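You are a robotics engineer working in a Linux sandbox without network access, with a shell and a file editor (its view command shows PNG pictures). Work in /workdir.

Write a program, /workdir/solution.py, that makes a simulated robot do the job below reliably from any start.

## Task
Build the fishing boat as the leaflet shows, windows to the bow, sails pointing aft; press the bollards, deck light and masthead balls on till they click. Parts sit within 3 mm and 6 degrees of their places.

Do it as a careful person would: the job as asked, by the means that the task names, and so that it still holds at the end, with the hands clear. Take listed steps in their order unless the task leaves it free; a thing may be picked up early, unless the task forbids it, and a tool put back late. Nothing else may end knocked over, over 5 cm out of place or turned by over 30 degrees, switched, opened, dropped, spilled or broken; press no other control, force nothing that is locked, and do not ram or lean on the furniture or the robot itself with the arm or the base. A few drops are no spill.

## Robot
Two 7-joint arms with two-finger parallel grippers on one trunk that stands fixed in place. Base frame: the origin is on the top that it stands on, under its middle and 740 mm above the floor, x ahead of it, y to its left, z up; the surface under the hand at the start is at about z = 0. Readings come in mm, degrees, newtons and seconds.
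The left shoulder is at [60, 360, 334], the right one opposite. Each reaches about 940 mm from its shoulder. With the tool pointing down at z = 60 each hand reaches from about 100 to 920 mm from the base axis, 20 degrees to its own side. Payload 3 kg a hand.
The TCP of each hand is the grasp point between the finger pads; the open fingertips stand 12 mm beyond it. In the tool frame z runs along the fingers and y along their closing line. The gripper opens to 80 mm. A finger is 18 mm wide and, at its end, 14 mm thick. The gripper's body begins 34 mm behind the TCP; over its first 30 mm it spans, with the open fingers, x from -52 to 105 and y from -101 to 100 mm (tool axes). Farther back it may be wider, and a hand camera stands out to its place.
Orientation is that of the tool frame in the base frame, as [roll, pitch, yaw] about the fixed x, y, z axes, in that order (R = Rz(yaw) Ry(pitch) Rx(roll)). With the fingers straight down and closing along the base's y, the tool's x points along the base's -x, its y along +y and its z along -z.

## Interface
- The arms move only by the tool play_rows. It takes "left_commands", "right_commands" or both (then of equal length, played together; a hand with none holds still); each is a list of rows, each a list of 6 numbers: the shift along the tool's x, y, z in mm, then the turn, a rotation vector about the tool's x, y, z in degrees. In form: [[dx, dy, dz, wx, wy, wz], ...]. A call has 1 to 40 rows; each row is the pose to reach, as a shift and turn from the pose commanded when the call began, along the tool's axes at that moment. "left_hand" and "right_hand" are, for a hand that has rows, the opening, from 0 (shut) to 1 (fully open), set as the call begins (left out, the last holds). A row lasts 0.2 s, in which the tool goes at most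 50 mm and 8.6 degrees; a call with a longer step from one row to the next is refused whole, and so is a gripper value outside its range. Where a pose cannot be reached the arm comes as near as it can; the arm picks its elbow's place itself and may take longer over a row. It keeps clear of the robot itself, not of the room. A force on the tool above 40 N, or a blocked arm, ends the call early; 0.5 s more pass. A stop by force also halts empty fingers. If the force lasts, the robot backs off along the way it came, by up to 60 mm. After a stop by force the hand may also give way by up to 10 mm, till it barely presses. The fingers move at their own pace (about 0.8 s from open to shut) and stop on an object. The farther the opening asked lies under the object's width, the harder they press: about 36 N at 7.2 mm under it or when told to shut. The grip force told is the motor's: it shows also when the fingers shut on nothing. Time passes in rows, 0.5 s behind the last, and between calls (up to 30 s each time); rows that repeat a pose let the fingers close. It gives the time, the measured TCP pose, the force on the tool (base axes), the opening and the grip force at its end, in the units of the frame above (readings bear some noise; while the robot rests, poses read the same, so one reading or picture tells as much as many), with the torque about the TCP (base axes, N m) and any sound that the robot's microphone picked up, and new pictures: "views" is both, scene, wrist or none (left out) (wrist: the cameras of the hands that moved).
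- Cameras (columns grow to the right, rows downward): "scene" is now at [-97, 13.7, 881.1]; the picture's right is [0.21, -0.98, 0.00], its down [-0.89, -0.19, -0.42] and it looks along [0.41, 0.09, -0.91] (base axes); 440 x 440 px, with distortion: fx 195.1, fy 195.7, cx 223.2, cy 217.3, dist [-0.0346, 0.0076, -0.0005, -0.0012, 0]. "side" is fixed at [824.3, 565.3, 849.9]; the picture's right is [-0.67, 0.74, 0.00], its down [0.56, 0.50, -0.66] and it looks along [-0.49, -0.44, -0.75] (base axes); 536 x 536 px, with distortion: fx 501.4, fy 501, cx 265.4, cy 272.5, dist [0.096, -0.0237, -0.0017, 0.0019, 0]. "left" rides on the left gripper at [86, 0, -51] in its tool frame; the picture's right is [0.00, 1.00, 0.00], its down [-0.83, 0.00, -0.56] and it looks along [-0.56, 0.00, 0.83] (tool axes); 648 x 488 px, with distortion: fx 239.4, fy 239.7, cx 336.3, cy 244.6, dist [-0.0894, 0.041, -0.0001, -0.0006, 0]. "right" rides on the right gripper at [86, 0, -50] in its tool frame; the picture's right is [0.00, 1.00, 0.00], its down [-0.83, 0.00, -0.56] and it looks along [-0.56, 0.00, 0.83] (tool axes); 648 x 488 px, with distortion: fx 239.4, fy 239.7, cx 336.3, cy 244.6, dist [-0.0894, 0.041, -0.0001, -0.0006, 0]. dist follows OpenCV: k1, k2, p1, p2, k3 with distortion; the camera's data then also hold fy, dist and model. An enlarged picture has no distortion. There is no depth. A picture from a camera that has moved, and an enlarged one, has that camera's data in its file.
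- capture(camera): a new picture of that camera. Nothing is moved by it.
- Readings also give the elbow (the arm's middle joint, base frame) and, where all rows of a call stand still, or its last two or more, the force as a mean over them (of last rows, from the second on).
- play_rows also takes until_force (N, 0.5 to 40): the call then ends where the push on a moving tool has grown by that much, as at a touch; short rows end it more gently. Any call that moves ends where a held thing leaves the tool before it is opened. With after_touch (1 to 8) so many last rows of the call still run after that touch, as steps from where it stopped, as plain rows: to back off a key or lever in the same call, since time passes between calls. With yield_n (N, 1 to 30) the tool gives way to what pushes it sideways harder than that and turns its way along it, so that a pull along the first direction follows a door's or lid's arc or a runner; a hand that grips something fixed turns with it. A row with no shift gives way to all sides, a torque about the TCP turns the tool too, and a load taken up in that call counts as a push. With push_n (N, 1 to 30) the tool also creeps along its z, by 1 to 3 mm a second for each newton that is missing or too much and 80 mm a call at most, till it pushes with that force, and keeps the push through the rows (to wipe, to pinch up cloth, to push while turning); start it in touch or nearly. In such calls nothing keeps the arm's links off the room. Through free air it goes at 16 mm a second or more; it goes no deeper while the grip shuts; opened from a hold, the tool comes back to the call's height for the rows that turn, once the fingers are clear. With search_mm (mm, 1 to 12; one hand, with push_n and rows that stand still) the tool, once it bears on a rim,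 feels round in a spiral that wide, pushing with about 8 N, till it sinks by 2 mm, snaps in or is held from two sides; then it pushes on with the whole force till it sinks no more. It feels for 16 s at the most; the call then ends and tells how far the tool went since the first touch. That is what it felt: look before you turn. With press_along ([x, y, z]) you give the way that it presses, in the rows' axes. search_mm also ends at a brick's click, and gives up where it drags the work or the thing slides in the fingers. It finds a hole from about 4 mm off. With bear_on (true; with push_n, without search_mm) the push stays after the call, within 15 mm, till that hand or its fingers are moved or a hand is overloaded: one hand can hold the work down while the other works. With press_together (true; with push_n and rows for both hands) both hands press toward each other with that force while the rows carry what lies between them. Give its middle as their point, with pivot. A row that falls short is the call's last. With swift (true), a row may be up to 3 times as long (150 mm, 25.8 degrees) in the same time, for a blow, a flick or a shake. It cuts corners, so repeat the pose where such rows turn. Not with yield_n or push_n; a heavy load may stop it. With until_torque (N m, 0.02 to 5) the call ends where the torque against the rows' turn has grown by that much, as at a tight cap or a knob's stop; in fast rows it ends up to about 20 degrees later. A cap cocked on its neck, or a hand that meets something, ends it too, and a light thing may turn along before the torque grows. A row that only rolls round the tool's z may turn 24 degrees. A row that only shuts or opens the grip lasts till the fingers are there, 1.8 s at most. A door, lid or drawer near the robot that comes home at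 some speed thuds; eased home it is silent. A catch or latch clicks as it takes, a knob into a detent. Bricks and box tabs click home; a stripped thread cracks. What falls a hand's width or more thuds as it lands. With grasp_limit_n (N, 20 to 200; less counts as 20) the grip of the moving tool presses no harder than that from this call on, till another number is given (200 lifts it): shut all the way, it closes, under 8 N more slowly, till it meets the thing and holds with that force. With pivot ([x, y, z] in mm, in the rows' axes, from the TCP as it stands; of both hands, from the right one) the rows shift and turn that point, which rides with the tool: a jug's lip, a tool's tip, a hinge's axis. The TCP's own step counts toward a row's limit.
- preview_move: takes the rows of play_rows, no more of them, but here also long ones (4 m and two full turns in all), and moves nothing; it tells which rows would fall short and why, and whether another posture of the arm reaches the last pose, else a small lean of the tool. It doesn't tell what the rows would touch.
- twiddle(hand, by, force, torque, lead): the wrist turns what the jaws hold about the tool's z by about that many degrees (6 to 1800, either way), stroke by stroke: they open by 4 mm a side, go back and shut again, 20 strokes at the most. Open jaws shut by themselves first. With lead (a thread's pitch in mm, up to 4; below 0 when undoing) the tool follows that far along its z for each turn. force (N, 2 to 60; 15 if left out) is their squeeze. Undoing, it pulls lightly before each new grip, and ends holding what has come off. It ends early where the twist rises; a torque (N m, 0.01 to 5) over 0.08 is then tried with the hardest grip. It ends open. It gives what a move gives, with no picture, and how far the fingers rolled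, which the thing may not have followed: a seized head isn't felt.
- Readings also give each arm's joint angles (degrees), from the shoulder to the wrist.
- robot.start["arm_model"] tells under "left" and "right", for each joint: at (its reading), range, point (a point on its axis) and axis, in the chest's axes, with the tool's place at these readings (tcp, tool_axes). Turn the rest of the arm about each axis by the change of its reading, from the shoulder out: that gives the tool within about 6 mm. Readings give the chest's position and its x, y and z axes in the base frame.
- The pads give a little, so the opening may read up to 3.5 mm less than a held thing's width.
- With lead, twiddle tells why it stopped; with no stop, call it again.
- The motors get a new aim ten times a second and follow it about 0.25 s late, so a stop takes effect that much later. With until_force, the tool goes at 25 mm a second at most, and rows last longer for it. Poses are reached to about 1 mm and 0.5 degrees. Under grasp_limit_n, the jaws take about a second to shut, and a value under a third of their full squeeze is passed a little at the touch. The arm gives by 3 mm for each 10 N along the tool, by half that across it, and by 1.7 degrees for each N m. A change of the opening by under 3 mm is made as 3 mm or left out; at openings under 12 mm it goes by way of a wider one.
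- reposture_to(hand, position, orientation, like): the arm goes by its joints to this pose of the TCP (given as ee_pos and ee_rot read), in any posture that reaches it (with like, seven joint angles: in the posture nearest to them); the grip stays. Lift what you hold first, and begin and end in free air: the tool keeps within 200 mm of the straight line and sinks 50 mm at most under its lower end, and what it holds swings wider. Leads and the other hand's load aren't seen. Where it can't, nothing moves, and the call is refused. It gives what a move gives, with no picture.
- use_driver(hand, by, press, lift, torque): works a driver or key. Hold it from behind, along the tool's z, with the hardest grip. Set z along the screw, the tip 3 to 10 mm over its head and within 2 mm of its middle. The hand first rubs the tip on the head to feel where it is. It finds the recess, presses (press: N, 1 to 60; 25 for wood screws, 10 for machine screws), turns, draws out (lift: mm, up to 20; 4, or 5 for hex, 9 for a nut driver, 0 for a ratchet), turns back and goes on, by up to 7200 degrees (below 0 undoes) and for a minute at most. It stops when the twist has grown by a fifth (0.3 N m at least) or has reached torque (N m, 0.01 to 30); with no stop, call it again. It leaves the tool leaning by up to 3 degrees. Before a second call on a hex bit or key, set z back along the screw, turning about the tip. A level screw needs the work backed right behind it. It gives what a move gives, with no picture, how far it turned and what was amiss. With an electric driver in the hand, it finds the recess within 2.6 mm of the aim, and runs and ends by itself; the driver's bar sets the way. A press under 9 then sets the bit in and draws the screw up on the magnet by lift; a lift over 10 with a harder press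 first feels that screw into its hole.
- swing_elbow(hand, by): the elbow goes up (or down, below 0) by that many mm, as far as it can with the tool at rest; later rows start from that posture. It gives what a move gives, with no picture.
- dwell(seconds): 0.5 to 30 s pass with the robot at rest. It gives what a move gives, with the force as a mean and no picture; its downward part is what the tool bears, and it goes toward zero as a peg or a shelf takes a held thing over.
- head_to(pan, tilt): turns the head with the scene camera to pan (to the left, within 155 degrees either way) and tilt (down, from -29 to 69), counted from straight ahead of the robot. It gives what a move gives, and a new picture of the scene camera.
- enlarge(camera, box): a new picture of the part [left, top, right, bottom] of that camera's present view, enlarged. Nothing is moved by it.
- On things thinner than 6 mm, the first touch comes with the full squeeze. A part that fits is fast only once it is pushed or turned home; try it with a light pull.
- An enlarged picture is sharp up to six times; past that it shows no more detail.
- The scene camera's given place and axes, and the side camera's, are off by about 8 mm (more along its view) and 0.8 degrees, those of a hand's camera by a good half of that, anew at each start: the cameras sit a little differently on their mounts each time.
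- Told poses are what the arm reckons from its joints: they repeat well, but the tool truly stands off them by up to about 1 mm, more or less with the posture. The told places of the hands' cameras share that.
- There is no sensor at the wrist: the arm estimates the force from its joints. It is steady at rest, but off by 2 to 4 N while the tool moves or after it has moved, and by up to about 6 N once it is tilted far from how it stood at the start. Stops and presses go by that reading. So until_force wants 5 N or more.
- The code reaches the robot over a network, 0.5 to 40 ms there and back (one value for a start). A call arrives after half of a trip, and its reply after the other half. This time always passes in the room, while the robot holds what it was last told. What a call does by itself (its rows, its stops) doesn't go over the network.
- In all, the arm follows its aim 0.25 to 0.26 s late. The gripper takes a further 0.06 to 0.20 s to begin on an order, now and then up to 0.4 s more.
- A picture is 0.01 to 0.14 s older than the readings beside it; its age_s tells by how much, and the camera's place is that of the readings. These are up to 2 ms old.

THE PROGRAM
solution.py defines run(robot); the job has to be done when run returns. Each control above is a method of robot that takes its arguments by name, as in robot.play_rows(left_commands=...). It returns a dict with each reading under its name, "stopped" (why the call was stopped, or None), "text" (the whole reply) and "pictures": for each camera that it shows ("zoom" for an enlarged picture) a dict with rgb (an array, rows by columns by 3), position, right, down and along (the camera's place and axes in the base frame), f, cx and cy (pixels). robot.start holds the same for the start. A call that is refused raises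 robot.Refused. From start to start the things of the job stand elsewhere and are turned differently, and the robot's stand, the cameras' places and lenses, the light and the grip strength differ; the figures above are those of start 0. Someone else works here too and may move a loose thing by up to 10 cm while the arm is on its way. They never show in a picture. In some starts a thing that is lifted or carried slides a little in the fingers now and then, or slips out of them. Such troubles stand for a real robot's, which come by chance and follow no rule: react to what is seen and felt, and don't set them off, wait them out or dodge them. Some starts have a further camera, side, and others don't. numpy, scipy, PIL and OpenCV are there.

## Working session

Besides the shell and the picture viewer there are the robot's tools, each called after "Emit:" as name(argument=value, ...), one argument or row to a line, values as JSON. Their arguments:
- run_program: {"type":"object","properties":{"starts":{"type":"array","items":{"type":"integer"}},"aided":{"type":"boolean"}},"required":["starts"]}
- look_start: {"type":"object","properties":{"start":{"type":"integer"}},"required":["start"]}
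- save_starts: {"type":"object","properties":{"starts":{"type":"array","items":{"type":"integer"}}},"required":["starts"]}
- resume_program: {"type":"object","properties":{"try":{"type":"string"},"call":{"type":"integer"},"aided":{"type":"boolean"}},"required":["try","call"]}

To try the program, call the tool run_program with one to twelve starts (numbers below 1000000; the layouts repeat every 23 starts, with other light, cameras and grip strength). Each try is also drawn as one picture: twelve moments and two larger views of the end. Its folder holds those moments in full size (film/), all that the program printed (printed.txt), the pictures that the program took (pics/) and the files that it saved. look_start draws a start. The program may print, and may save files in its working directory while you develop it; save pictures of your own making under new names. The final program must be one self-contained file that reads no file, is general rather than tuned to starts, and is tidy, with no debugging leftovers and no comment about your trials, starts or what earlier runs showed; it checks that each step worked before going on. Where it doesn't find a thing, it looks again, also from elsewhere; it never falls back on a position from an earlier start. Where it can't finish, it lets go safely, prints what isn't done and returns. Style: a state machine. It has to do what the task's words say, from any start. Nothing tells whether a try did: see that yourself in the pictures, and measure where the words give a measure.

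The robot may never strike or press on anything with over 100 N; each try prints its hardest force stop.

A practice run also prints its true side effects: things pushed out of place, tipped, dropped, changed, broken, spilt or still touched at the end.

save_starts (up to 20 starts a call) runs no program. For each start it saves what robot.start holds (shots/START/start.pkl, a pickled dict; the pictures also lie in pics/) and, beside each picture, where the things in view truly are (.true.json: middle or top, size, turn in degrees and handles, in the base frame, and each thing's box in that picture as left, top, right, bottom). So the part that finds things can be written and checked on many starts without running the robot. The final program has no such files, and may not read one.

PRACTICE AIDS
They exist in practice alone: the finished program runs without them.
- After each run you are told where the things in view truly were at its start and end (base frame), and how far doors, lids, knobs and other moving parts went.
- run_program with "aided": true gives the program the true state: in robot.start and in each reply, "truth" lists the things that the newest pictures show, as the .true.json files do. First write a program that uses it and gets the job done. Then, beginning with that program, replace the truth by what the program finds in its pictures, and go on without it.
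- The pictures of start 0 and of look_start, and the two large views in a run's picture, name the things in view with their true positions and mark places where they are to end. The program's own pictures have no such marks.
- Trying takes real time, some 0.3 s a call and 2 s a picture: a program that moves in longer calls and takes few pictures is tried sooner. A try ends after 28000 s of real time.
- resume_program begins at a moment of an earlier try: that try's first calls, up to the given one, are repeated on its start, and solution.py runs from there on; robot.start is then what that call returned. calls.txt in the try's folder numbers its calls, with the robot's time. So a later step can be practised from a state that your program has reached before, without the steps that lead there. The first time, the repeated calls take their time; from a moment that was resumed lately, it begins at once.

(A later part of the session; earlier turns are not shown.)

```bash
cd /workdir && cat src/g_plan.py
```

```text
# ---------------------------------------------------------------- choosing hand, grip and postures

APPROACH = 75.0         # a hand comes straight down on a part from this high, and goes up again
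HOVER = 25.0            # a held part waits this high over its peg
HAND_ROOM = 8.0         # what a hand likes to have round it among things
LEEWAY = 2.5            # how much of its margin it gives up where there is no other way
PICK_PLAY, RELEASE_PLAY = 12.0, 7.0     # how much wider than the part the fingers open
PAD_MIDDLE = frame([0, 0, 4])
TILTS = (0, 15, -15, 28, -28, 40, -40, 50, -50, 62, -62, 75, 90)
# A way to take a part: the tool's pose in the base frame, in the part's axes, and there once the fingers have shut.
PICK = np.dtype([("cost", float), ("tool", float, (4, 4)), ("stance", float, (4, 4)), ("grip", float, (4, 4)),
                 ("width", float), ("opening", float), ("sound", bool)])


@dataclass
class Reach:
    """A tool pose that an arm can take, with the posture from which it comes straight down to it."""

    arm: Arm
    cost: float
    index: int
    pose: np.ndarray
    posture: np.ndarray


@dataclass
class Targets:
    """Poses in which a part may be let go, with their costs and the heights of the ways down to them."""

    poses: np.ndarray
    costs: np.ndarray
    heights: np.ndarray
    aside: bool = False     # they are on the table, not on the boat


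@dataclass
class Transfer:
    """How to take a part from where it is to a target."""

    part: Thing
    targets: Targets
    cost: float
    hold: np.void           # a PICK
    pick: Reach
    place: Reach
    idle: np.ndarray        # the other arm's posture meanwhile


def likenesses(kind):
    """The turns that leave a part looking the same."""
    return np.array([frame(yaw=yaw) for yaw in np.arange(0, 360, kind.period or 15)])


def aligned(kind, pose, like):
    """The pose, turned about its own z as near to `like` as leaves the part looking the same."""
    turn = inverse(pose) @ like
    yaw = math.degrees(math.atan2(turn[1, 0] - turn[0, 1], turn[0, 0] + turn[1, 1]))
    return pose @ frame(yaw=kind.period * round(yaw / kind.period) if kind.period else yaw)


def raised(poses, heights):
    out = poses.copy()
    out[:, 2, 3] += heights
    return out


def slant(poses):
    """How far from straight down the fingers point."""
    return np.degrees(np.arccos(np.clip(-poses[..., 2, 2], -1, 1)))


def awkwardness(arm, q):
    tight = np.maximum(25 - np.minimum(q - arm.low, arm.high - q), 0)
    return (np.sum(tight ** 2, -1) / 200 + np.maximum(60 - q[..., 3], 0) / 6
            + np.abs(q[..., 2]) / 45 + np.abs(q[..., 4]) / 70 + 3 * (np.abs(q[..., 4]) > 90))


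def pad_overlaps(grips, length, heights):
    """Along how many mm of a side's height the pads bear; the grips are in that side's axes."""
    reach, overlaps = max(length / 2 - 2, 0), []
    for inwards in (-3, 0, 3) if length else (0,):
        along = np.clip(grips[:, 0, 3:] + inwards, -reach, reach)
        points = np.stack(np.broadcast_arrays(along, 0, np.arange(*heights, 0.5)), -1) - grips[:, None, :3, 3]
        x, _, z = np.moveaxis(points @ grips[:, :3, :3], -1, 0)
        overlaps.append(0.5 * np.sum((np.abs(x) < 8) & (z > -4.5) & (z < 10.5), 1))
    return np.max(overlaps, 0)


def level_sides(part):
    """The sides across which the fingers can close level: (the part's like pose, side, the tool's yaw)."""
    found = {}
    for turn, side, flip in itertools.product(likenesses(part.kind), part.kind.sides, (0, 180)):
        x, y, z = (part.pose @ turn @ side[0])[:3, 1]
        yaw = math.degrees(math.atan2(-x, y)) + flip
        if abs(z) < 0.1:
            found.setdefault(round(yaw / 5) % 72, (part.pose @ turn, side, yaw))
    return list(found.values())


def picks(kind, like, side, yaw, options):
    """The picks by one side of a part, raised where the hand would meet what the part rests on.

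    options: rows of (tilt, height, offset, roll, skew, shift). With the last three, the fingers push the part into
    line as they shut.
    """
    axes, width, length, heights = side
    tilt, height, offset, roll, skew, shift = options.T
    none = np.zeros(len(options))
    aims = nudges(np.c_[carry(like @ axes, np.c_[offset, none, height]), none, none, none + yaw])
    leaning = frame(rotation=FINGERS_DOWN) @ nudges(np.outer(tilt, np.eye(6)[4])) @ inverse(PAD_MIDDLE)
    askew = nudges(np.outer(skew, np.eye(6)[5])) @ nudges(np.c_[none, shift, none, roll, none, none])
    opening = width + PICK_PLAY + 2 * np.abs(shift) + np.hypot(roll, skew) * (0.15 + width / 200)
    found = np.zeros(len(options), PICK)
    found["width"], found["opening"] = width, np.minimum(opening, 80)
    bottoms = hand_centres(aims @ askew @ leaning, found["opening"])[..., 2] - HAND["radius"] - HAND["room"]
    aims = raised(aims, np.maximum(carry(like, kind.shape.corners)[:, 2].min() + 0.6 - bottoms.min(1), 0))
    found["tool"] = aims @ askew @ leaning
    found["stance"], found["grip"] = inverse(like) @ found["tool"], inverse(like) @ aims @ leaning
    higher_pad = raised(aims, (width / 2 + np.abs(shift)) * np.abs(np.radians(roll))) @ leaning
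    overlap = pad_overlaps(inverse(like @ axes) @ higher_pad, length, heights)
    flaw = np.maximum(4.5 - overlap, 0) + np.maximum(opening - 84, 0)
    found["sound"] = flaw == 0
    found["cost"] = (np.abs(tilt) / 7 + np.abs(height - np.clip(kind.holds[0], *heights)) / 7 + 0.3 * (axes[1, 1] < 0.5)
                     + np.abs(offset) / (3 + length / 6) + np.maximum(9 - overlap, 0) / 1.5 + 10 * flaw
                     + np.hypot(roll, skew) / 6 + np.abs(shift) / 6)
    return found


def crowding(room, enough=HAND_ROOM):
    """What a lack of room costs."""
    return 0.4 * (enough - room) + 4 * np.maximum(-room, 0)


class Planner:
    """Finds reaches and transfers that keep clear of the world."""

    def __init__(self, world):
        self.world = world

    def rests(self, arm):
        """Postures with the hand drawn up out of the way, the best first."""
        q = np.array([(turn, lean, 0, 105, 0, 75 - lean, -45) for turn in (0, -40, 25, -80, 50)
                      for lean in (-45, -25, -5)], float)
        bulk = arm.bulk[arm.bulk["link"] > 1]
        return q[self.world.room(arm.centres(q, bulk), bulk) > TRAVEL_ROOM - 1]

    def parking(self, arm, idle):
        """What it costs to bring the other arm into the posture `idle`."""
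        return np.abs(idle - self.world.postures[self.world.other(arm)]).max() / 100

    def hand_room(self, poses, heights, openings, skip=(), enough=HAND_ROOM):
        """The least room that a hand has as it comes down to each tool pose; it may end right over something."""
        heights, openings = (np.broadcast_to(value, len(poses)) for value in (heights, openings))
        room = np.full(len(poses), enough)
        for share in np.linspace(0, 1, 1 + math.ceil(heights.max(initial=0) / 15)):
            alive = np.flatnonzero(room > -LEEWAY)
            centres = hand_centres(raised(poses[alive], share * heights[alive]), openings[alive])
            found = self.world.room(centres, HAND, skip, enough)
            room[alive] = np.where((found < 0) | (share > 0) | (heights[alive] == 0), np.minimum(room[alive], found), enough)
        return room

    def hand_costs(self, poses, heights, openings, skip=(), enough=HAND_ROOM):
        """For each tool pose, what the hand's lack of room costs; infinite if it can't come down to it."""
        room = self.hand_room(poses, heights, openings, skip, enough)
        return np.where(room >= 0, crowding(room, enough), np.inf)

    def reach(self, arm, poses, costs, heights, skip=(), idle=None, near=None, limit=np.inf):
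        """The cheapest of the tool poses to which the arm can come straight down from those heights."""
        heights = np.broadcast_to(heights, len(poses))
        usable = np.flatnonzero(costs < limit)
        index, q = arm.postures(poses[usable])
        index = usable[index]
        near = self.world.postures[arm] if near is None else near
        cost = costs[index] + awkwardness(arm, q) + np.abs(q - near).max(1) / 120
        order = np.flatnonzero((cost < limit) & (arm.slack(q) > 5))
        order = order[np.argsort(cost[order])]
        order = np.r_[order[:24], order[24::1 + len(order) // 600]]
        for some in np.split(order, range(24, len(order), 150)) if len(order) else ():
            at, room = q[some], self.world.arm_room(arm, q[some], arm.bulk, skip, idle)
            for share in np.linspace(0, 1, 1 + math.ceil(heights.max() / 30))[1:]:
                some, at, room = some[room > -LEEWAY], at[room > -LEEWAY], room[room > -LEEWAY]
                if len(some):
                    ahead = arm.follow(at, raised(poses[index[some]], share * heights[index[some]]))
                    smooth = (np.abs(ahead - at).max(1) < 16) & (arm.slack(ahead) > 4)
                    at = np.where(smooth[:, None], ahead, at)
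                    room = np.minimum(room, np.where(smooth, self.world.arm_room(arm, at, arm.bulk, skip, idle), -99))
            total = np.where((room > -LEEWAY) & self.world.untried(arm, at, 20),
                             cost[some] + 0.4 * crowding(room, TRAVEL_ROOM), np.inf)
            if np.isfinite(total).any():
                best = total.argmin()
                return Reach(arm, total[best], index[some[best]], poses[index[some[best]]], at[best])
        return None

    def viewpoint(self, arm, point, distance, slants=(10, 25, 40), skip=(), side=None, idle=None):
        """A reach from which the hand's camera has the point in free view; `side` is the way to look from."""
        sight = CAMERA_MOUNT[:3, 3] + distance * CAMERA_MOUNT[:3, :3] @ unit([0, -0.1, 1])
        options = grid(np.array(slants, float), np.arange(0.0, 360, 20))
        poses = np.array([tool_pose(point, yaw, 28 - angle) @ frame(-sight) for angle, yaw in options])
        eyes = (poses @ CAMERA_MOUNT)[:, :3, 3]
        costs = np.abs(options[:, 0] - slants[0]) / 15 + 2.5 * self.hand_costs(poses, 0, 80, enough=TRAVEL_ROOM)
        if side is not None:
            costs += 4 * (1 - unit((eyes - point)[:, :2]) @ unit(side))
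        screens = self.world.screens(skip)
        costs += [10 * screened(eye, np.array([point], float), screens, 6)[0] for eye in eyes]
        return self.reach(arm, poses, costs, 0, idle=idle)

    def prod(self, arm, part, idle):
        """A reach that puts the shut fingertips on top of a part."""
        top = carry(part.pose, part.shape.high * UP) + 3 * UP
        options = grid([0.0, 10.0, -10.0], np.arange(0.0, 360, 15))
        poses = np.array([tool_pose(top, yaw, tilt) @ frame([0, 0, -FINGERTIP]) for tilt, yaw in options])
        costs = np.abs(options[:, 0]) / 4 + self.hand_costs(poses, APPROACH, 0, [part])
        return self.reach(arm, poses, costs, APPROACH, [part], idle)

    def seats(self, step):
        """The targets on the boat for a step."""
        turns_ = likenesses(step.kind)
        early = np.repeat(np.array(step.early, float), len(turns_))
        poses = np.tile(self.world.hull.pose @ frame(step.seat) @ turns_, (len(step.early), 1, 1))
        return Targets(raised(poses, early), early / 12, np.maximum(step.slide + HOVER - early, 50))

    def free_spots(self, part, bare):
        """The targets on the table, out of the bare points, that leave the most room to take the part again."""
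        world = self.world
        bare = bare[world.on_table(bare, 90) & (bare[:, 0] > 120)]
        away = np.linalg.norm(bare[:, :2] - part.pose[:2, 3], axis=1)
        low = world.clearance(bare + 10 * UP, part.shape.radius + 50, [part]) - part.shape.radius
        worth = low + 0.5 * world.clearance(bare + 100 * UP, 150, [part]) - away / 30
        for arm in world.arms:
            worth -= np.maximum(np.abs(np.linalg.norm((bare - arm.shoulder)[:, :2], axis=1) - 500) - 200, 0) / 8
        worth[(low < 12) | (away < 30)] = -np.inf
        rests = [rest @ turn for rest, _ in part.kind.rests if lean_of(rest) < 135
                 for turn in (np.eye(4), frame(yaw=180))[:1 + (lean_of(rest) > 45 and part.kind.period < 360)]]
        poses, costs, most = [], [], worth.max(initial=-np.inf)
        while np.isfinite(worth).any() and len(costs) < 5 * 12 * len(rests):
            spot = bare[worth.argmax()]
            for rest, yaw in itertools.product(rests, range(0, 360, 30)):
                poses.append(frame(spot, yaw) @ rest)
                costs.append((most - worth.max()) / 5 + lean_of(rest) / 8)
            worth[np.linalg.norm(bare - spot, axis=1) < 110] = -np.inf
        return Targets(np.reshape(poses, (-1, 4, 4)), np.array(costs), np.full(len(costs), APPROACH), aside=True)

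    def placing(self, arm, part, hold, targets, idle=None, near=None, limit=np.inf):
        """The best reach that puts the held part on one of the targets."""
        poses = targets.poses @ hold["grip"]
        costs = np.where((slant(poses) > 95) | (np.abs(poses[:, 2, 1]) > 0.3), np.inf, targets.costs)
        some = costs < limit
        costs[some] += self.hand_costs(poses[some], targets.heights[some], hold["width"] + RELEASE_PLAY, [part])
        return self.reach(arm, poses, costs, targets.heights, [part], idle, near, limit)

    def square_picks(self, part):
        """The picks that hold a part squarely, in groups of one grip."""
        found = np.concatenate([
            picks(part.kind, like, side, yaw, grid(TILTS, part.kind.holds, span(0.3 * side[2], 8), [0], [0], [0]))
            for like, side, yaw in level_sides(part)] or [np.zeros(0, PICK)])
        found = found[found["sound"]]
        found["cost"] += self.hand_costs(found["tool"], APPROACH, found["opening"])
        found = found[np.isfinite(found["cost"])]
        grips = np.unique(found["grip"].round(1) + 0.0, axis=0, return_inverse=True)[1].ravel()
        return [found[grips == k] for k in np.unique(grips)]

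    def rough_picks(self, part):
        """Picks that are good enough to set a part aside, in groups; they are bred from random ones."""
        random, found = np.random.default_rng(0), [np.zeros(0, PICK)]
        sides = level_sides(part)
        for like, side, yaw in sides:
            length, (low, high) = side[2:]
            bounds = np.array([(-36, low - 5, -length / 2 - 9, -16, -35, -28), (66, high + 8, length / 2 + 9, 16, 35, 28)])
            parents = max(12, 200 // len(sides))
            options = random.uniform(*bounds, (30 * parents, 6))
            options[:, 3:] *= random.random((len(options), 3)) < 0.5
            for scatter in 0.08 * 0.8 ** np.arange(7):
                tried = picks(part.kind, like, side, yaw, options)
                room = self.hand_room(tried["tool"], APPROACH, tried["opening"])
                tried["cost"] += crowding(room)
                found.append(tried[tried["sound"] & (room > -LEEWAY)])
                options = np.repeat(options[np.argsort(tried["cost"])[:parents]], 10, 0)
                change = random.normal(0, scatter, options.shape) * (random.random(options.shape) < 0.5)
                options = np.clip(options + change * np.ptp(bounds, axis=0), *bounds)
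        found = np.concatenate(found)
        found = found[np.argsort(found["cost"])]
        found = found[np.sort(np.unique(np.round(7 * found["tool"][:, :3, :3]) + 0.0, axis=0, return_index=True)[1])]
        return [found[k:k + 30] for k in range(0, len(found), 30)]

    def transfer(self, part, targets, groups=None):
        """The cheapest way to bring the part to one of the targets, or None."""
        best = None
        groups = sorted(self.square_picks(part) if groups is None else groups, key=lambda group: group["cost"].min())
        rests = {arm: self.rests(self.world.other(arm))[::3] for arm in self.world.arms}
        for choice, group, arm in itertools.product(range(4), groups, self.world.arms):
            if choice >= len(rests[arm]) or (choice and best and best.cost < 16):
                continue
            idle = rests[arm][choice]
            base = 2 * choice + self.parking(arm, idle)
            spare = (best.cost if best else np.inf) - base
            if spare < group["cost"].min() + 2:
                continue
            pick = self.reach(arm, group["tool"], group["cost"], APPROACH, [part], idle, limit=spare - 1)
            if pick:
                hold = group[pick.index].copy()
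                place = self.placing(arm, part, hold, targets, idle, pick.posture, spare - pick.cost)
                if place and pick.cost + place.cost < spare:
                    best = Transfer(part, targets, base + pick.cost + place.cost, hold, pick, place, idle)
        return best

    def ahead(self, todo, step):
        """The world as it will be when that step's turn has come."""
        hull = self.world.hull
        return self.world.supposing({self.world.parts[earlier]: (hull.pose @ frame(earlier.seat), hull)
                                     for earlier in todo[:todo.index(step)]})

    def staging(self, todo, step, bare):
        """A transfer that sets a step's part down where it can be taken to its seat when its turn comes."""
        part = self.world.parts[step]
        groups, targets = self.rough_picks(part), self.free_spots(part, bare)
        for _ in range(8):
            transfer = self.transfer(part, targets, groups)
            if transfer is None:
                return None
            rest = targets.poses[transfer.place.index]
            with self.ahead(todo, step), self.world.supposing({part: (rest, None)}):
                if self.transfer(part, self.seats(step)):
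                    return transfer
            near = np.linalg.norm(targets.poses[:, :3, 3] - rest[:3, 3], axis=1) < 60
            alike = np.abs(targets.poses[:, :3, :3] - rest[:3, :3])[..., 2 * (not part.kind.period)].max(1) < 0.7
            targets.costs[near] += np.where(alike[near], np.inf, 2)
        return None

    def boxed_in(self, todo, step, bare):
        """Whether a step's part will be out of the hands' reach by the time that its turn comes."""
        part = self.world.parts[step]
        with self.ahead(todo, step):
            return not (self.transfer(part, self.seats(step))
                        or self.transfer(part, self.free_spots(part, bare), self.rough_picks(part)))
```

```bash
cd /workdir && cat src/e_arm.py src/f_world.py
```

```text
# ---------------------------------------------------------------- the arms' kinematics

UPPER_ARM = np.array([82.5, 0.0, 316.0])
FOREARM = np.array([-82.5, 0.0, 384.0])
WRIST_TO_TOOL = np.array([-88.0, 0.0, 207.0])
FINGERS_DOWN = np.diag([-1.0, 1.0, -1.0])
CAMERA_MOUNT = frame([86, 0, -51], rotation=spin([0, -34, 0]) @ spin([0, 0, 90]))
TOOL = 6
FINGERTIP = 12.0

# A sphere that rides on a link. It has to keep `room` from things, and the robot keeps it a `berth` from itself.
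# `jaw` tells which way the gripper's opening moves it.
SPHERE = np.dtype([("link", int), ("at", float, 3), ("radius", float), ("room", float), ("berth", float),
                   ("jaw", float)])
# The right arm as rods of spheres: link, the rod's two ends in that link's axes, radius, room, berth.
ARM_RODS = [
    (0, (0, 0, -190), (0, 0, -120), 60, 0, 34), (0, (0, -10, -80), (0, -78, 0), 58, 0, 34),
    (1, (0, 78, 0), (0, 10, 80), 58, 0, 34), (1, (0, 0, 120), (0, 0, 190), 58, 8, 34),
    (2, (0, 0, 215), (35, 20, 270), 58, 10, 36), (2, (82, 20, 316), (82, 62, 316), 56, 10, 36),
    (3, (0, -20, 0), (0, -62, 0), 56, 10, 36), (3, (-40, -25, 45), (-82, 0, 100), 58, 10, 36),
    (4, (0, 0, -250), (0, 10, -210), 58, 10, 36), (4, (0, 50, -185), (0, 55, -175), 45, 10, 36),
    (4, (0, 76, -150), (0, 94, -45), 34, 10, 36), (4, (0, 45, 0), (0, 82, 0), 50, 10, 36),
    (5, (0, 0, 0), (-45, 0, 0), 50, 8, 36), (5, (-88, 0, -42), (-88, 0, 25), 47, 8, 36),
    (6, (0, 0, -145), (0, 0, -130), 46, 6, 34),
    *((6, (12 * x, 45 * y, -127), (9 * x, 66 * y, -123), 24, 4, 34) for x in (1, -1) for y in (1, -1)),
    (6, (0, -80, -98), (0, 80, -98), 23, 3, 35), (6, (0, -81, -76), (0, 81, -76), 23, 3, 35),
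    (6, (0, -82, -55), (0, 82, -55), 21, 2, 35), (6, (-10, -93, -42), (-10, 93, -42), 8, 2, 35),
    (6, (10, -93, -42), (10, 93, -42), 8, 2, 35), (6, (-42, -10, -50), (-42, 10, -50), 12, 2, 33),
    (6, (-40, 0, -60), (-40, 0, -72), 18, 2, 33), (6, (35, 0, -97), (72, 0, -70), 10, 4, 26),
    (6, (87, -4, -55), (87, 4, -55), 21, 4, 26),
]
# One finger's spheres: x, y from the pad's face, z, radius.
FINGER_SPHERES = ([(x, y, z, 3) for x in (-6, 0, 6) for y in (3, 11) for z in (-3, 3, 9)]
                  + [(x, y, z, 6.5) for x in (-4, 4) for y, z in ((12, -9), (16, -16), (19, -23), (19, -30))])
SPHERES = np.array(
    [(link, centre, radius, room, berth, 0) for link, a, b, radius, room, berth in ARM_RODS
     for centre in np.linspace(a, b, 1 + math.ceil(math.dist(a, b) / (0.9 * radius)))]
    + [(TOOL, (x, jaw * y, z), radius, 1, 25, jaw) for jaw in (1, -1) for x, y, z, radius in FINGER_SPHERES], SPHERE)
HAND = SPHERES[SPHERES["link"] == TOOL]


def hand_centres(poses, openings):
    """Where the hand's spheres are (n, spheres, 3) at the tool poses."""
    at = np.tile(HAND["at"], (len(poses), 1, 1))
    at[..., 1] += np.multiply.outer(openings, HAND["jaw"]) / 2
    return at @ poses[:, :3, :3].transpose(0, 2, 1) + poses[:, None, :3, 3]


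def finger_shape():
    """One finger as its camera sees it, the pad's face at y = 0."""
    side = [(8.8, -5.1), (8.8, 8.7), (7.9, 10.8), (5.8, 11.7)]
    outline = side + [(-x, z) for x, z in side[::-1]]
    stem = np.array([rectangle(18, 7.3, -5.1, 0, 11.9), rectangle(21, 13.7, -22.4, 0, 18.9),
                     rectangle(21, 13.7, -35, 0, 18.9)])
    return Shape([plate(outline, 0, 9.5)], plain=[plate(outline, 9.5, 14.3), stem], step=0.5)


FINGER = finger_shape()
PALM = Shape(plain=[block(40, 202, -120, -34)])


def finger_poses(opening):
    return [frame(yaw=yaw) @ frame([0, opening / 2, 0]) for yaw in (0, 180)]


def turns(axis, degrees):
    """Rotation matrices about the y (1) or z (2) axis for an array of angles."""
    angle = np.radians(degrees)
    out = np.zeros(angle.shape + (3, 3))
    a, b = (axis + 1) % 3, (axis + 2) % 3
    out[..., axis, axis] = 1
    out[..., a, a] = out[..., b, b] = np.cos(angle)
    out[..., b, a], out[..., a, b] = np.sin(angle), -np.sin(angle)
    return out


def tool_pose(xyz, yaw, tilt=0.0):
    """The tool with its fingers down, turned about the vertical; a positive tilt lifts its camera."""
    return frame(xyz, yaw) @ frame(rotation=FINGERS_DOWN @ spin([0, tilt, 0]))


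class Arm:
    """Forward and inverse kinematics of one arm; joint angles in degrees, one posture to a row."""

    def __init__(self, name, start):
        model = start["arm_model"][name]
        self.name = name
        self.side = np.sign(model["axis"][0][2])
        self.shoulder = np.round(np.add(start["chest position"], model["point"][0]))
        self.low, self.high = np.array(model["range"], float).T
        self.spheres = SPHERES.copy()
        self.spheres["at"][SPHERES["link"] < TOOL, 1] *= self.side
        self.bulk = self.spheres[SPHERES["radius"] > 15]

    def opened(self, opening):
        """All its spheres, with the fingers that far apart."""
        spheres = self.spheres.copy()
        spheres["at"][:, 1] += spheres["jaw"] * opening / 2
        return spheres

    def centres(self, q, spheres):
        """Where the spheres are (n, spheres, 3) in the postures q."""
        axes, origins = self.links(q)
        out = np.empty((len(axes), len(spheres), 3))
        for k in range(7):
            own = spheres["link"] == k
            out[:, own] = spheres["at"][own] @ axes[:, k].transpose(0, 2, 1) + origins[:, k, None]
        return out

    def links(self, q):
        """Axes (n, 7, 3, 3) and origins (n, 7, 3) of the links behind the seven joints; the last is the tool."""
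        q = np.atleast_2d(q)
        axes = [turns(2, self.side * q[:, 0])]
        for k in range(1, 7):
            axes.append(axes[-1] @ (turns(1, q[:, k]) if k % 2 else turns(2, self.side * q[:, k])))
        shoulder = np.tile(self.shoulder, (len(q), 1))
        elbow = shoulder + axes[2] @ UPPER_ARM
        wrist = elbow + axes[3] @ FOREARM
        origins = [shoulder, shoulder, shoulder, elbow, wrist, wrist, wrist + axes[5] @ WRIST_TO_TOOL]
        return np.stack(axes, 1), np.stack(origins, 1)

    def tool(self, q):
        axes, origins = self.links(q)
        return frame(origins[0, 6], rotation=axes[0, 6])

    def slack(self, q):
        """How far the posture is from a joint's end, or from where the wrist locks."""
        locked = np.hypot((np.abs(q[..., 4]) - 90) / 2, q[..., 5]) - 6
        return np.minimum(np.minimum(q - self.low, self.high - q).min(-1), locked)

    def postures(self, poses, step=4.0):
        """All postures for the tool poses, the last joint taken in steps: (index of the pose, posture)."""
        last = np.arange(self.low[6] + step, self.high[6], step)
        index = np.repeat(np.arange(len(poses)), len(last))
        q7 = np.tile(last, len(poses))
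        axes6 = poses[index, :3, :3] @ turns(2, -self.side * q7)
        reach = poses[index, :3, 3] - axes6 @ WRIST_TO_TOOL - self.shoulder
        upper, fore = np.linalg.norm(UPPER_ARM), np.linalg.norm(FOREARM)
        crook = math.degrees(math.atan2(UPPER_ARM[0], UPPER_ARM[2]) - math.atan2(FOREARM[0], FOREARM[2]))
        with np.errstate(invalid="ignore"):
            q4 = crook + np.degrees(np.arccos((np.sum(reach ** 2, 1) - upper ** 2 - fore ** 2) / (2 * upper * fore)))
            in4 = turns(1, -q4) @ UPPER_ARM + FOREARM
            in6 = np.einsum("nij,ni->nj", axes6, reach)
            roll = np.degrees(np.arcsin(-in6[:, 1] / in4[:, 0]))
        found = []
        for q5 in (roll, wrap(180 - roll)):
            q6 = np.degrees(np.arctan2(in4[:, 0] * np.cos(np.radians(q5)), in4[:, 2]) - np.arctan2(in6[:, 0], in6[:, 2]))
            axes3 = axes6 @ turns(1, -q6) @ turns(2, -q5) @ turns(1, -q4)
            for way in (1, -1):
                q1 = np.degrees(np.arctan2(way * axes3[:, 1, 2], way * axes3[:, 0, 2]))
                q2 = way * np.degrees(np.arccos(np.clip(axes3[:, 2, 2], -1, 1)))
                q3 = np.degrees(np.arctan2(way * axes3[:, 2, 1], -way * axes3[:, 2, 0]))
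                found.append(np.c_[self.side * q1, q2, self.side * q3, q4, self.side * q5, wrap(q6 - 70) + 70, q7])
        found = np.concatenate(found)
        possible = self.slack(found) > 0
        return np.tile(index, 4)[possible], found[possible]

    def follow(self, q, poses):
        """The postures that the least joint motion leads to, from q to nearby poses; NaN where there is none."""
        q = np.array(q, float, ndmin=2)
        for _ in range(5):
            axes, origins = self.links(q)
            tool = origins[:, 6]
            spins = np.stack([axes[:, k, :, 1] if k % 2 else self.side * axes[:, k, :, 2] for k in range(7)], 1)
            jacobian = np.concatenate([np.cross(spins, tool[:, None] - origins), 200 * spins], 2).transpose(0, 2, 1)
            miss = np.c_[poses[..., :3, 3] - tool,
                         100 * np.cross(axes[:, 6], poses[..., :3, :3], axisa=-2, axisb=-2).sum(1)]
            damped = jacobian @ jacobian.transpose(0, 2, 1) + 25 * np.eye(6)
            q = q + np.degrees(np.einsum("nij,ni->nj", jacobian, np.linalg.solve(damped, miss[..., None])[..., 0]))
        q[~(np.linalg.norm(miss, axis=1) < 1.0)] = np.nan
        return q


# ---------------------------------------------------------------- what stands in the arms' way

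TRAVEL_ROOM = 20.0                                      # kept free round a travelling arm
LEVERS = np.array([11, 11, 8, 9, 4, 4, 1.8])            # about how many mm a degree of each joint moves the hand


@dataclass(eq=False)
class Thing:
    """Something in the scene. `local` is its pose on its parent, or None while its place is unknown."""

    kind: Kind
    local: np.ndarray = None
    parent: "Thing" = None
    evidence: float = 0.0       # how many edge points bore out its pose

    @property
    def shape(self):
        return self.kind.shape

    @property
    def pose(self):
        if self.parent is None or self.local is None:
            return self.local
        return None if self.parent.pose is None else self.parent.pose @ self.local

    def put(self, pose, parent=None):
        self.local, self.parent = pose if parent is None else inverse(parent.pose) @ pose, parent


def fixture(solids, pose=np.eye(4)):
    return Thing(Kind(Shape(plain=solids, grain=5)), pose)


def separation(a, a_radii, b, b_radii):
    """The least gaps (n) between two sets of spheres whose centres are (n, i, 3) and (n or 1, j, 3)."""
    squares = np.sum(a ** 2, -1)[:, :, None] + np.sum(b ** 2, -1)[:, None] - 2 * a @ b.transpose(0, 2, 1)
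    return (np.sqrt(np.maximum(squares, 0)) - a_radii[:, None] - b_radii).min((1, 2))


class World:
    """The robot, the room and the things on the table, as far as they are known."""

    def __init__(self, start):
        self.arms = [Arm(name, start) for name in ("right", "left")]
        self.postures, self.openings = {}, {}
        self.trails = {arm: [] for arm in self.arms}     # postures that each arm has lately passed through
        self.refused = {arm: [] for arm in self.arms}    # postures that have proved to be of no use
        head = np.asarray(start["pictures"]["scene"]["position"], float)
        post = np.linspace(circle(22, 100, count=12), circle(40, head[2], head[0], head[1], count=12), 4)
        base = [lathe([(74, 0), (70, 70), (58, 140)]), block(165, 194, 0, 20, -72), block(150, 150, 0, 85, -55)]
        self.fixtures = [*(fixture(base, frame(arm.shoulder * [1, 1, 0])) for arm in self.arms),
                         fixture([lathe([(53, 0), (53, 36), (36, 86)]), block(168, 58, 85, 103, -11), post[:3]])]
        self.columns = [(0, 0, 8, 600), *((*arm.shoulder[:2], 70, 240) for arm in self.arms)]    # x, y, radius, top
        self.head = fixture([post[2:], block(160, 160, head[2] - 80, head[2] + 80, head[0], head[1])])
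        self.hull, self.rack, self.leaflet = Thing(HULL), Thing(RACK), Thing(LEAFLET)
        self.parts = {step: Thing(step.kind, frame(step.racked), self.rack) if step.racked else Thing(step.kind)
                      for step in STEPS}
        self.clutter = []
        self.table = np.array([[-100.0, -600.0], [750.0, 600.0]])    # its near right and far left corners
        self.unknown = 230.0                                         # things not yet seen may stand this high

    def things(self, skip=()):
        every = [self.head, *self.fixtures, *self.clutter, self.hull, self.rack, self.leaflet, *self.parts.values()]
        return [thing for thing in every if thing not in skip and thing.pose is not None]

    def riders(self, thing):
        """The thing and all that it carries."""
        return [thing, *(rider for part in self.parts.values() if part.parent is thing for rider in self.riders(part))]

    def other(self, arm):
        return self.arms[1 - self.arms.index(arm)]

    def on_table(self, points, inset=0.0):
        return np.all((points[..., :2] > self.table[0] + inset) & (points[..., :2] < self.table[1] - inset), -1)

    def screens(self, skip=()):
        """The things as (shape, pose)."""
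        return [(thing.shape, thing.pose) for thing in self.things([self.head, *skip])]

    @contextlib.contextmanager
    def supposing(self, places):
        """For a while, has the parts stand elsewhere: places is {part: (pose, parent)}."""
        before = {part: (part.local, part.parent) for part in places}
        for part, place in places.items():
            part.put(*place)
        try:
            yield
        finally:
            for part in places:
                part.local, part.parent = before[part]

    def beads(self, arm, with_hand=True):
        """An arm as it stands, as a screen."""
        spheres = arm.spheres[(arm.spheres["jaw"] == 0) & (with_hand | (arm.spheres["link"] < TOOL - 1))]
        return Beads(arm.centres(self.postures[arm], spheres)[0], spheres["radius"]), np.eye(4)

    def clearance(self, points, reach, skip=()):
        """The distance from each point to the nearest thing, up to the reach."""
        found = np.array(np.broadcast_to(reach, len(points)), float)
        around = (points - found[:, None]).T.copy(), (points + found[:, None]).T.copy()
        lowest, highest = around[0].min(1, initial=np.inf), around[1].max(1, initial=-np.inf)
        for thing in self.things(skip):
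            pose = thing.pose
            middle, half = carry(pose, thing.shape.middle), np.abs(pose[:3, :3]) @ (thing.shape.high - thing.shape.middle)
            if np.all((lowest < middle + half) & (highest > middle - half)):
                near = np.all((around[0] < (middle + half)[:, None]) & (around[1] > (middle - half)[:, None]), 0)
                found[near] = np.minimum(found[near], thing.shape.distance(carry(inverse(pose), points[near])))
        return found

    def room(self, centres, spheres, skip=(), enough=TRAVEL_ROOM):
        """The least gap that each set of spheres has to spare, up to `enough`; below 0 it is too near to something."""
        need = spheres["radius"] + spheres["room"]
        x, y, z = np.moveaxis(centres, -1, 0)
        reach = np.tile(need + enough, len(centres))
        free = self.clearance(centres.reshape(-1, 3), reach, skip).reshape(z.shape)
        room = np.min([free, z - self.unknown, self.table[1, 0] - x, self.table[1, 1] - y], 0) - need
        for column_x, column_y, radius, top in self.columns:
            aside = np.maximum(np.sqrt((x - column_x) ** 2 + (y - column_y) ** 2) - radius, 0)
            apart = np.sqrt(aside ** 2 + np.maximum(z - top, 0) ** 2)
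            room = np.minimum(room, apart - spheres["radius"] - spheres["berth"])
        return room.min(1, initial=enough)

    def arm_room(self, arm, q, spheres, skip=(), idle=None):
        """The room that the spheres have in each posture, the other arm as it stands or in the posture `idle`."""
        link, radii, shy = spheres["link"], spheres["radius"], spheres["radius"] + spheres["berth"]
        centres = arm.centres(q, spheres)
        other = self.other(arm)
        beside = other.centres(self.postures[other] if idle is None else idle, other.bulk)
        big = (radii > 6) | (spheres["room"] == 0)
        room = np.minimum(self.room(centres[:, link > 1], spheres[link > 1], skip),
                          separation(centres[:, big], shy[big], beside, other.bulk["radius"] + 6))
        upper, fore, hand = link < 3, link == 4, big & (link == TOOL)
        wrist = big & (link > 3) & ((link > 4) | (spheres["at"][:, 2] > -100))
        folds = np.min([(self.table[1, 1] - centres[:, link < 2, 1] - (radii + spheres["room"])[link < 2]).min(1),
                        separation(centres[:, wrist], shy[wrist], centres[:, upper], radii[upper] + 4),
                        separation(centres[:, hand], radii[hand], centres[:, fore], radii[fore] - 4)], 0)
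        return np.where(folds < 0, np.minimum(folds, room), room)

    def untried(self, arm, q, apart):
        """Which postures lie that many degrees from all that have proved to be of no use."""
        return np.all(np.abs(q[:, None] - np.reshape(self.refused[arm], (-1, 7))).max(2) > apart, 1)


def find_route(world, arm, goal, spheres, skip=()):
    """Postures that lead from where the arm stands to the goal, straight in the joints; None if none are found."""
    ends = np.array([world.postures[arm], goal])
    tools = np.array([arm.tool(q) for q in ends])
    end_room = world.arm_room(arm, ends, spheres, skip)
    random = np.random.default_rng(0)

    def passable(q):
        away = np.linalg.norm(arm.links(q)[1][:, TOOL, None] - tools[:, :3, 3], axis=2)
        needed = np.minimum((end_room - 1.5 + 0.15 * away).min(1), TRAVEL_ROOM - 1.5)
        return (world.arm_room(arm, q, spheres, skip) >= needed) & (world.untried(arm, q, 8) | (away[:, 0] < 20))

    def clear(a, b):
        line = np.linspace(a, b, 3 + int(np.abs(a - b) @ LEVERS / 25))
        return passable(line[2::5]).all() and passable(line).all()

    def detours(count, scatter):
        near = []
        for q, tool in zip(ends, tools):
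            moves = random.normal(0, scatter, (count, 3)) + np.linspace(0, 240, count + 1)[1:, None] * UP
            q = np.tile(q, (count, 1))
            for share in (0.25, 0.5, 0.75, 1.0):
                q = arm.follow(q, np.array([shifted(tool, share * move) for move in moves]))
            near.append(q[arm.slack(q) > 2])
        pool = np.concatenate([ends, *near])
        a, b = pool[random.integers(len(pool), size=(2, 2 * count))]
        mixed = a + (b - a) * random.random(a.shape).round(1) + random.normal(0, scatter / 4, a.shape)
        found = np.concatenate([*near, np.clip(mixed, arm.low + 5, arm.high - 5)])
        return found[passable(found) & (arm.slack(found) > 2)]

    nodes, tried = np.array([*ends, *world.trails[arm]]), {}
    for count, scatter in ((0, 0), (5, 0), (12, 40), (20, 80), (30, 120), (40, 160)):
        if count:
            nodes = np.concatenate([nodes, detours(count, scatter)])
        apart = np.abs(nodes[:, None] - nodes)
        cost = 25 + apart.max(2) + apart @ LEVERS / 20
        for (a, b), usable in tried.items():
            cost[a, b] *= usable
        for _ in range(150):
            before = dijkstra(cost, indices=1, return_predecessors=True)[1]
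            if before[0] < 0:
                break
            path = [0]
            while path[-1] != 1:
                path.append(before[path[-1]])
            for a, b in itertools.pairwise(path):
                if (a, b) not in tried:
                    tried[a, b] = tried[b, a] = clear(nodes[a], nodes[b])
                if not tried[a, b]:
                    cost[a, b] = cost[b, a] = 0
                    break
            else:
                return nodes[path[1:]]
    return None
```

```bash
cd /workdir && cat src/h_hand.py dev/tail.py dev/opt.py
```

```text
# ---------------------------------------------------------------- moving and looking

NARROWEST_VIEW = 45.0       # the radius that an enlarged picture covers at least


class Trouble(Exception):
    """Something did not go as planned."""


class Blocked(Trouble):
    """A move could not be planned, was refused, or did not arrive."""


class Slipped(Trouble):
    """The held part has left the fingers."""

    def __init__(self, hand):
        super().__init__(f"a part slipped out of the {hand.name} hand")
        self.hand = hand


class Hand:
    """One arm with its gripper and camera. Every reply of the robot keeps the world's postures up to date."""

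    def __init__(self, robot, world, arm):
        self.robot, self.world, self.arm, self.name = robot, world, arm, arm.name
        self.correction = np.eye(4)     # from the camera's pose as told to its true one
        self.green = TABLE_GREEN        # the table's colour in its latest pictures
        self.load = None                # the part held
        self.grip = None                # the tool's pose in that part's axes
        self.held_width = 0.0           # the opening just after it was gripped
        self.clicked = False            # whether a click was heard since
        self.way_out = None             # while the fingers are among things: the pose to go straight back to
        self.note(robot.start)
        self.mount = inverse(self.pose) @ View(robot.start["pictures"][self.name]).told
        self.lens = robot.start["pictures"][self.name]

    def note(self, reply):
        self.force = np.array(reply[f"{self.name}_ft_force"], float)
        self.clicked |= any(word in str(reply.get("heard")) for word in ("snap", "click"))
        turn = Rotation.from_euler("xyz", reply[f"{self.name}_ee_rot"], degrees=True)
        self.stand(frame(reply[f"{self.name}_ee_pos"], rotation=turn.as_matrix()))
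        self.world.postures[self.arm] = np.array(reply[f"{self.name}_joint angles"], float)
        self.world.openings[self.arm] = float(reply[f"{self.name}_grip_width"])
        if self.load and self.opening < self.held_width - 3.5:
            raise Slipped(self)
        return reply

    def stand(self, pose):
        self.pose = pose
        if self.load:
            self.load.put(pose @ inverse(self.grip))

    @property
    def opening(self):
        return self.world.openings[self.arm]

    def call(self, control, **arguments):
        try:
            return getattr(self.robot, control)(**arguments)
        except self.robot.Refused as refusal:
            raise Blocked(str(refusal)) from refusal

    def spheres(self):
        """The arm with what it holds."""
        points = carry(inverse(self.grip), self.load.shape.surface(16)) if self.load else []
        held = np.array([(TOOL, point, 1, 0, 5, 0) for point in points], SPHERE)
        return np.concatenate([self.arm.opened(self.opening), held])

    def travel(self, posture):
        """Goes to a posture along a route that keeps clear of the world, and by another where the robot refuses."""
        if np.abs(posture - self.world.postures[self.arm]).max() < 5 and gap(self.pose, self.arm.tool(posture)) < 2:
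            return
        for _ in range(4):
            route = find_route(self.world, self.arm, posture, self.spheres(), [self.load])
            if route is None:
                break
            if all(self.swing(goal) for goal in route):
                return
        raise Blocked(f"no free way for the {self.name} arm")

    def swing(self, goal):
        """Goes straight in the joints, by stages; tells whether the robot took them all."""
        start = self.world.postures[self.arm]
        line = np.linspace(start, goal, 2 + int(np.abs(goal - start)[:6].max() / 12.5))[1:]
        while len(line):
            stages = dict.fromkeys(min(stage, len(line) - 1) for stage in (3, 1, 5))
            taken = next((stage for stage in stages if self.reposture(line[stage])), None)
            if taken is None:
                self.world.refused[self.arm].append(line[min(1, len(line) - 1)])
                return False
            line = line[taken + 1:]
        return True

    def reposture(self, q):
        """Goes to a posture near by; tells whether the robot took it."""
        pose, before = self.arm.tool(q), self.world.postures[self.arm]
        orientation = Rotation.from_matrix(pose[:3, :3]).as_euler("xyz", degrees=True)
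        try:
            reply = self.robot.reposture_to(hand=self.name, position=pose[:3, 3].tolist(),
                                            orientation=orientation.tolist(), like=q.tolist())
        except self.robot.Refused:
            return False
        self.world.trails[self.arm] = [*self.world.trails[self.arm][-5:], before]
        self.note(reply)
        if gap(self.pose, pose) > 8:
            self.world.refused[self.arm].append(q)
            raise Blocked(f"the {self.name} arm stopped on its way: {reply['stopped']}")
        return True

    def rows(self, goal, step):
        way = inverse(self.pose) @ goal
        whole = np.r_[way[:3, 3], spin_of(way)]
        count = math.ceil(max(np.linalg.norm(whole[:3]) / step, np.linalg.norm(whole[3:]) / 6, 1))
        return np.linspace(0, whole, min(count, 40) + 1)[1:].tolist()

    def play(self, rows, opening=None, **options):
        options[f"{self.name}_commands"] = rows
        if opening is not None:
            options[f"{self.name}_hand"] = float(np.clip(opening / 80, 0, 1))
        return self.note(self.call("play_rows", **options))

    def glide(self, goal, step=20.0, opening=None, **options):
        """Goes in a straight line, `step` mm a row; tells whether it arrived."""
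        self.play(self.rows(goal, step), opening, **options)
        return gap(self.pose, goal) < 2

    def grasp(self, part, pose, width):
        """Shuts the fingers on a part that lies at that pose; tells whether they hold something of its width."""
        held = inverse(self.pose) @ pose
        self.play([[0.0] * 6], 0)
        if not -4 < self.opening - width < 3:
            return False
        across = held[1, :3].round() if part.kind.period else np.cross([0, 0, 1], np.cross(held[1, :3], [0, 0, 1]))
        square = Rotation.align_vectors([0, 1, 0], held[:3, :3] @ across)[0].as_matrix()
        middle = carry(held, [0, 0, np.clip(inverse(held)[2, 3], *part.kind.grippable)])
        held = frame(middle * [1, 0, 1], rotation=square) @ frame(-middle) @ held
        self.load, self.grip, self.held_width, self.clicked = part, inverse(held), self.opening, False
        self.stand(self.pose)
        return True

    def release(self, opening):
        self.load = None
        self.play([[0.0] * 6], opening)

    def withdraw(self):
        """Goes straight back out from among things."""
        goal, self.way_out = self.way_out, None
        return goal is None or self.glide(goal, 14)

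    def press(self, force, travel):
        """Pushes down by small steps till it hears a click, reaches that force or has sunk that far.

        It gives way to the sideways force that comes from the arm's bending. Returns the greatest force.
        """
        start, at_rest, greatest = self.pose, self.force, 0.0
        for _ in range(20):
            push = self.force - at_rest
            greatest = max(greatest, push[2])
            if self.clicked or greatest > force or start[2, 3] - self.pose[2, 3] > travel:
                break
            shift = [*(0.15 * push[:2]), -1.4]
            self.play([[*(shift @ self.pose[:3, :3]), 0.0, 0.0, 0.0]])
        ease = 0.4 * max(self.force[2] - at_rest[2], 0) * UP
        self.play([[*(ease @ self.pose[:3, :3]), 0.0, 0.0, 0.0]])
        return greatest

    def look(self, point=None, radius=None):
        """A picture: the camera's whole view, or the part of it within the radius of a base-frame point."""
        if point is None:
            picture = self.call("capture", camera=self.name)["pictures"][self.name]
        else:
            whole = View(self.lens)
            whole.pose = self.pose @ self.mount @ self.correction
            pixels = whole.project(point + max(radius, NARROWEST_VIEW) * np.r_[np.eye(3), -np.eye(3)])
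            size = whole.size * np.clip(np.max(np.ptp(pixels, axis=0) / whole.size), 1 / 6, 1)
            corner = np.clip((pixels.min(0) + pixels.max(0) - size) / 2, 0, whole.size - size)
            box = np.r_[corner, corner + size].round().astype(int).tolist()
            picture = self.call("enlarge", camera=self.name, box=box)["pictures"]["zoom"]
        view = View(picture, self.correction)
        view.tool = view.told @ inverse(self.mount)
        view.robot = [(PALM, view.tool), self.world.beads(self.arm, False), self.world.beads(self.world.other(self.arm)),
                      *((FINGER, view.tool @ pose) for pose in finger_poses(self.opening))]
        self.stand(view.tool)
        return view.balance(self.green)

# ======== development harness
import pickle, time, traceback, json, sys
np.set_printoptions(precision=1,suppress=True,linewidth=220)
OPT=dict(stop=None)
_print=print
LOG=None
def print(*a,**k):
    if LOG is None: _print(*a,**k)
    else: _print(*a,file=LOG); LOG.flush()
NOTES=[]
class Rec:
    def __init__(s,robot):
        s._r=robot; s.Refused=robot.Refused; s.start=robot.start; s.n=0; s.t=robot.start['time']; s.truth=robot.start.get('truth')
        s.f=open('calls.pkl','wb') if not hasattr(type(robot),'offline') else None
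        s._dump('start',{},robot.start)
    def _dump(s,name,k,r):
        if s.f is None: return
        if isinstance(r,dict):
            r=dict(r); r['pictures']={c:{a:b for a,b in p.items() if a!='rgb'} for c,p in r.get('pictures',{}).items()}
        pickle.dump((s.n,name,k,r),s.f); s.f.flush()
    def __getattr__(s,name):
        fn=getattr(s._r,name)
        def call(**k):
            s.n+=1
            try: r=fn(**k)
            except s.Refused as e:
                s._dump(name,k,str(e)); print(f'   [{s.n}] REFUSED',name,e); raise
            s._dump(name,k,r); s.t=r.get('time',s.t)
            if r.get('truth'): s.truth=r['truth']
            if name=='play_rows':
                h='left' if 'left_commands' in k else 'right'
                o={a:b for a,b in k.items() if not a.endswith('commands')}; rows=k[h+'_commands']
                extra=[l for l in r['text'].split('\n') if not l.startswith(('left_','right_','time','chest','head pan','left joints','right joints','stops so far'))]
                print(f'   [{s.n}] {h[0]} rows{len(rows)}',np.array(rows[-1]),' '.join(f'{a}={np.round(b,2)}' for a,b in o.items()),'->',r[h+'_ee_pos'],'F',r[h+'_ft_force'],'w',r[h+'_grip_width'],r[h+'_grip_force'],' '.join(extra)[:330])
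            elif r.get('stopped'): print(f'   [{s.n}] STOPPED',name,r['stopped'])
            return r
        return call
REC=None
def say(*a): print(f'[{REC.n}]',*a)
def pp(P): return 'None' if P is None else '(%.2f %.2f %.2f | yaw %.1f lean %.1f)'%(*P[:3,3],yaw_of(P),lean_of(P))
def kname(k):
    return next((s.name for s in STEPS if s.kind is k),None) or {id(HULL):'hull',id(RACK):'rack',id(LEAFLET):'leaflet'}.get(id(k),'?')
def spy(owner,name,show):
    fn=owner[name] if isinstance(owner,dict) else getattr(owner,name)
    def w(*a,**k):
        t0=time.process_time(); r=fn(*a,**k); m=show(r,*a,**k)
        if m: say(f'  {name}:',m,'%.1fs'%(time.process_time()-t0))
        return r
    if isinstance(owner,dict): owner[name]=w
    else: setattr(owner,name,w)
G=globals()
def sg(r): return f'{kname(r.kind)} {pp(r.pose)} cover {r.cover:.2f} share {r.share:.2f}'
spy(G,'examine',lambda r,*a,**k:sg(r) if r.cover>0 else None)
spy(G,'ringed',lambda r,*a:f'{r:.2f}')
spy(G,'settle',lambda r,*a,**k:sg(r) if r.kind in(HULL,RACK,LEAFLET) else None)
spy(G,'calibrate',lambda r,h,*a:f'{h.name} {pp(r)} corr {np.round(h.correction[:3,3],2).tolist()} {np.round(spin_of(h.correction),2).tolist()} mount {np.round(h.mount[:3,3],2).tolist()}')
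spy(G,'find_route',lambda r,w,arm,g,*a:f'{arm.name} '+('NONE' if r is None else f'{len(r)} legs to {np.round(g)} tcp {np.round(arm.tool(g)[:3,3])}'))
spy(Scout,'track',lambda r,s,v,t:None if r is None else f'{kname(t.kind)} {r} {pp(t.pose)}')
spy(Scout,'identify',lambda r,s,h,p,rad:f'{p} r{rad:.0f} '+('' if r else 'STRANGER'))
spy(Scout,'next_target',lambda r,s,*a:f'{r} missing {[k.name for k,p in s.world.parts.items() if p.pose is None]}')
def tr(r):
    if r is None: return 'NONE'
    g=r.hold['grip']; return f'{"ASIDE "+kname(r.part.kind)+" " if r.targets.aside else ""}{r.pick.arm.name} cost {r.cost:.1f} (pick {r.pick.cost:.1f} place {r.place.cost:.1f}) w{r.hold["width"]:.0f}/{r.hold["opening"]:.0f} grip {g[:3,3]}{(six_of(inverse(g)@r.hold["stance"]).round().astype(int).tolist()) if r.targets.aside else ""} tilt {slant(g):.0f} slant {slant(r.pick.pose):.0f}/{slant(r.place.pose):.0f} q {np.round(r.pick.posture)} -> {np.round(r.place.posture)} z {r.place.pose[2,3]:.0f} idle {r.idle[0]:.0f}'
spy(Planner,'transfer',lambda r,*a,**k:tr(r))
_tri=Scout.triangulate
def _t(views,part,pose):
    r=_tri(views,part,pose); say('  triangulate:',len(views),pp(r[0]),'share %.2f'%r[1],'in tool',np.round((inverse(views[-1].tool)@r[0])[:3,3],2).tolist()); return r
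Scout.triangulate=staticmethod(_t)
spy(Scout,'find_again',lambda r,s,h,p:pp(p.pose))
spy(Scout,'measure_grip',lambda r,s,h,v:f'{np.round(r[0],2).tolist()} share {r[1]:.2f} part in tool {np.round(inverse(h.grip)[:3,3],2).tolist()} part {pp(h.load.pose)}')
spy(Scout,'measure_seat',lambda r,s,*a:f'{pp(r)} hull {pp(s.world.hull.pose)}')
spy(Scout,'measure_fitted',lambda r,s,h,st:f'{r} off {np.round(s.world.parts[st].local[:3,3]-st.seat,2).tolist()} {np.round(spin_of(s.world.parts[st].local),1).tolist()}')
def snapshot(b):
    W=b.world; names={id(p):s.name for s,p in W.parts.items()}; names.update({id(W.hull):'hull',id(W.rack):'rack',id(W.leaflet):'leaflet'})
    L=lambda P:None if P is None else np.asarray(P).tolist()
    return dict(things={names[id(t)]:(L(t.local),names.get(id(t.parent))) for t in [W.hull,W.rack,W.leaflet,*W.parts.values()]},table=L(W.table),clutter=[L(c.shape.solids[0]) for c in W.clutter],
        hands={h.name:dict(correction=L(h.correction),mount=L(h.mount),green=L(h.green),q=L(W.postures[h.arm]),grip=L(h.grip),load=names.get(id(h.load))) for h in b.hands.values()},strangers=[(L(p),float(r)) for p,r in b.scout.strangers],head=L(b.scout.head_correction),bare=np.packbits(b.scout.bare).tobytes().hex(),
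        done=[s.name for s in STEPS if s not in getattr(b,'todo',STEPS)],call=REC.n)
def restore(W,d):
    by={s.name:p for s,p in W.parts.items()}; by.update(hull=W.hull,rack=W.rack,leaflet=W.leaflet)
    for n,(P,par) in d['things'].items(): by[n].local=None if P is None else np.array(P); by[n].parent=by.get(par)
    W.table=np.array(d['table']); W.clutter=[fixture([np.array(c)]) for c in d['clutter']]; W.unknown=0.0
    return by
def watch_states():
    for st in State:
        if st is State.DONE: continue
        def make(name,fn):
            def w(b):
                step=b.todo[0].name if getattr(b,'todo',None) else ''
                say('==',name,step,'t=%.0f'%REC.t)
                if name=='plan' and REC.f:
                    open('snaps.jsonl','a').write(json.dumps(snapshot(b))+'\n')
                    if not getattr(b,'shown',0):
                        b.shown=1
                        for s,p in b.world.parts.items(): print('     ',s.name,pp(p.pose))
                        print('      table',b.world.table.ravel(),'clutter',[(c.shape.low,c.shape.high) for c in b.world.clutter])
                if OPT['stop'] and OPT['stop'](name,step): return State.DONE
                try: return fn(b)
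                except Trouble as e: say('BLOCKED',e); NOTES.append(f'[{REC.n}] {name}: {e}'[:110]); raise
            return w
        setattr(Builder,st.name.lower(),make(st.name.lower(),getattr(Builder,st.name.lower())))
watch_states()
def run(robot):
    global REC,LOG
    REC=Rec(robot); t0=time.time()
    if REC.f: LOG=open('log.txt','w')
    b=G['B']=Builder(REC)
    try:
        if OPT.get('resume'):
            d=OPT['resume']; by=restore(b.world,d); REC.n=d['call']
            for h in b.hands.values():
                e=d['hands'][h.name]; h.correction,h.mount,h.green=(np.array(e[k]) for k in('correction','mount','green'))
                if e['load']: h.load,h.grip=by[e['load']],np.array(e['grip'])
            b.scout.strangers=[(np.array(p),r) for p,r in d['strangers']]; b.scout.head_correction=np.array(d['head']); b.uncalibrated=[]; b.scout.bare=np.unpackbits(np.frombuffer(bytes.fromhex(d['bare']),np.uint8))[:len(b.scout.bare)]>0; b.overview=b.scout.head_view(robot.start['pictures']['scene']) if 'scene' in robot.start['pictures'] else None
            b.todo=[s for s in STEPS if s.name not in d['done']]
            b.run(State.PLAN)
        else: b.run()
    except Exception:
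        if hasattr(type(robot),'offline'): raise
        print(traceback.format_exc()); NOTES.append('CRASH '+traceback.format_exc()[-300:])
    say('END sim %.0f real %.0f cpu %.0f'%(REC.t,time.time()-t0,time.process_time()))
    _print('left',len(b.todo),'real %.0f'%(time.time()-t0),'|',len(NOTES),'; '.join(NOTES[-4:]))
OPT['stop']=None
```

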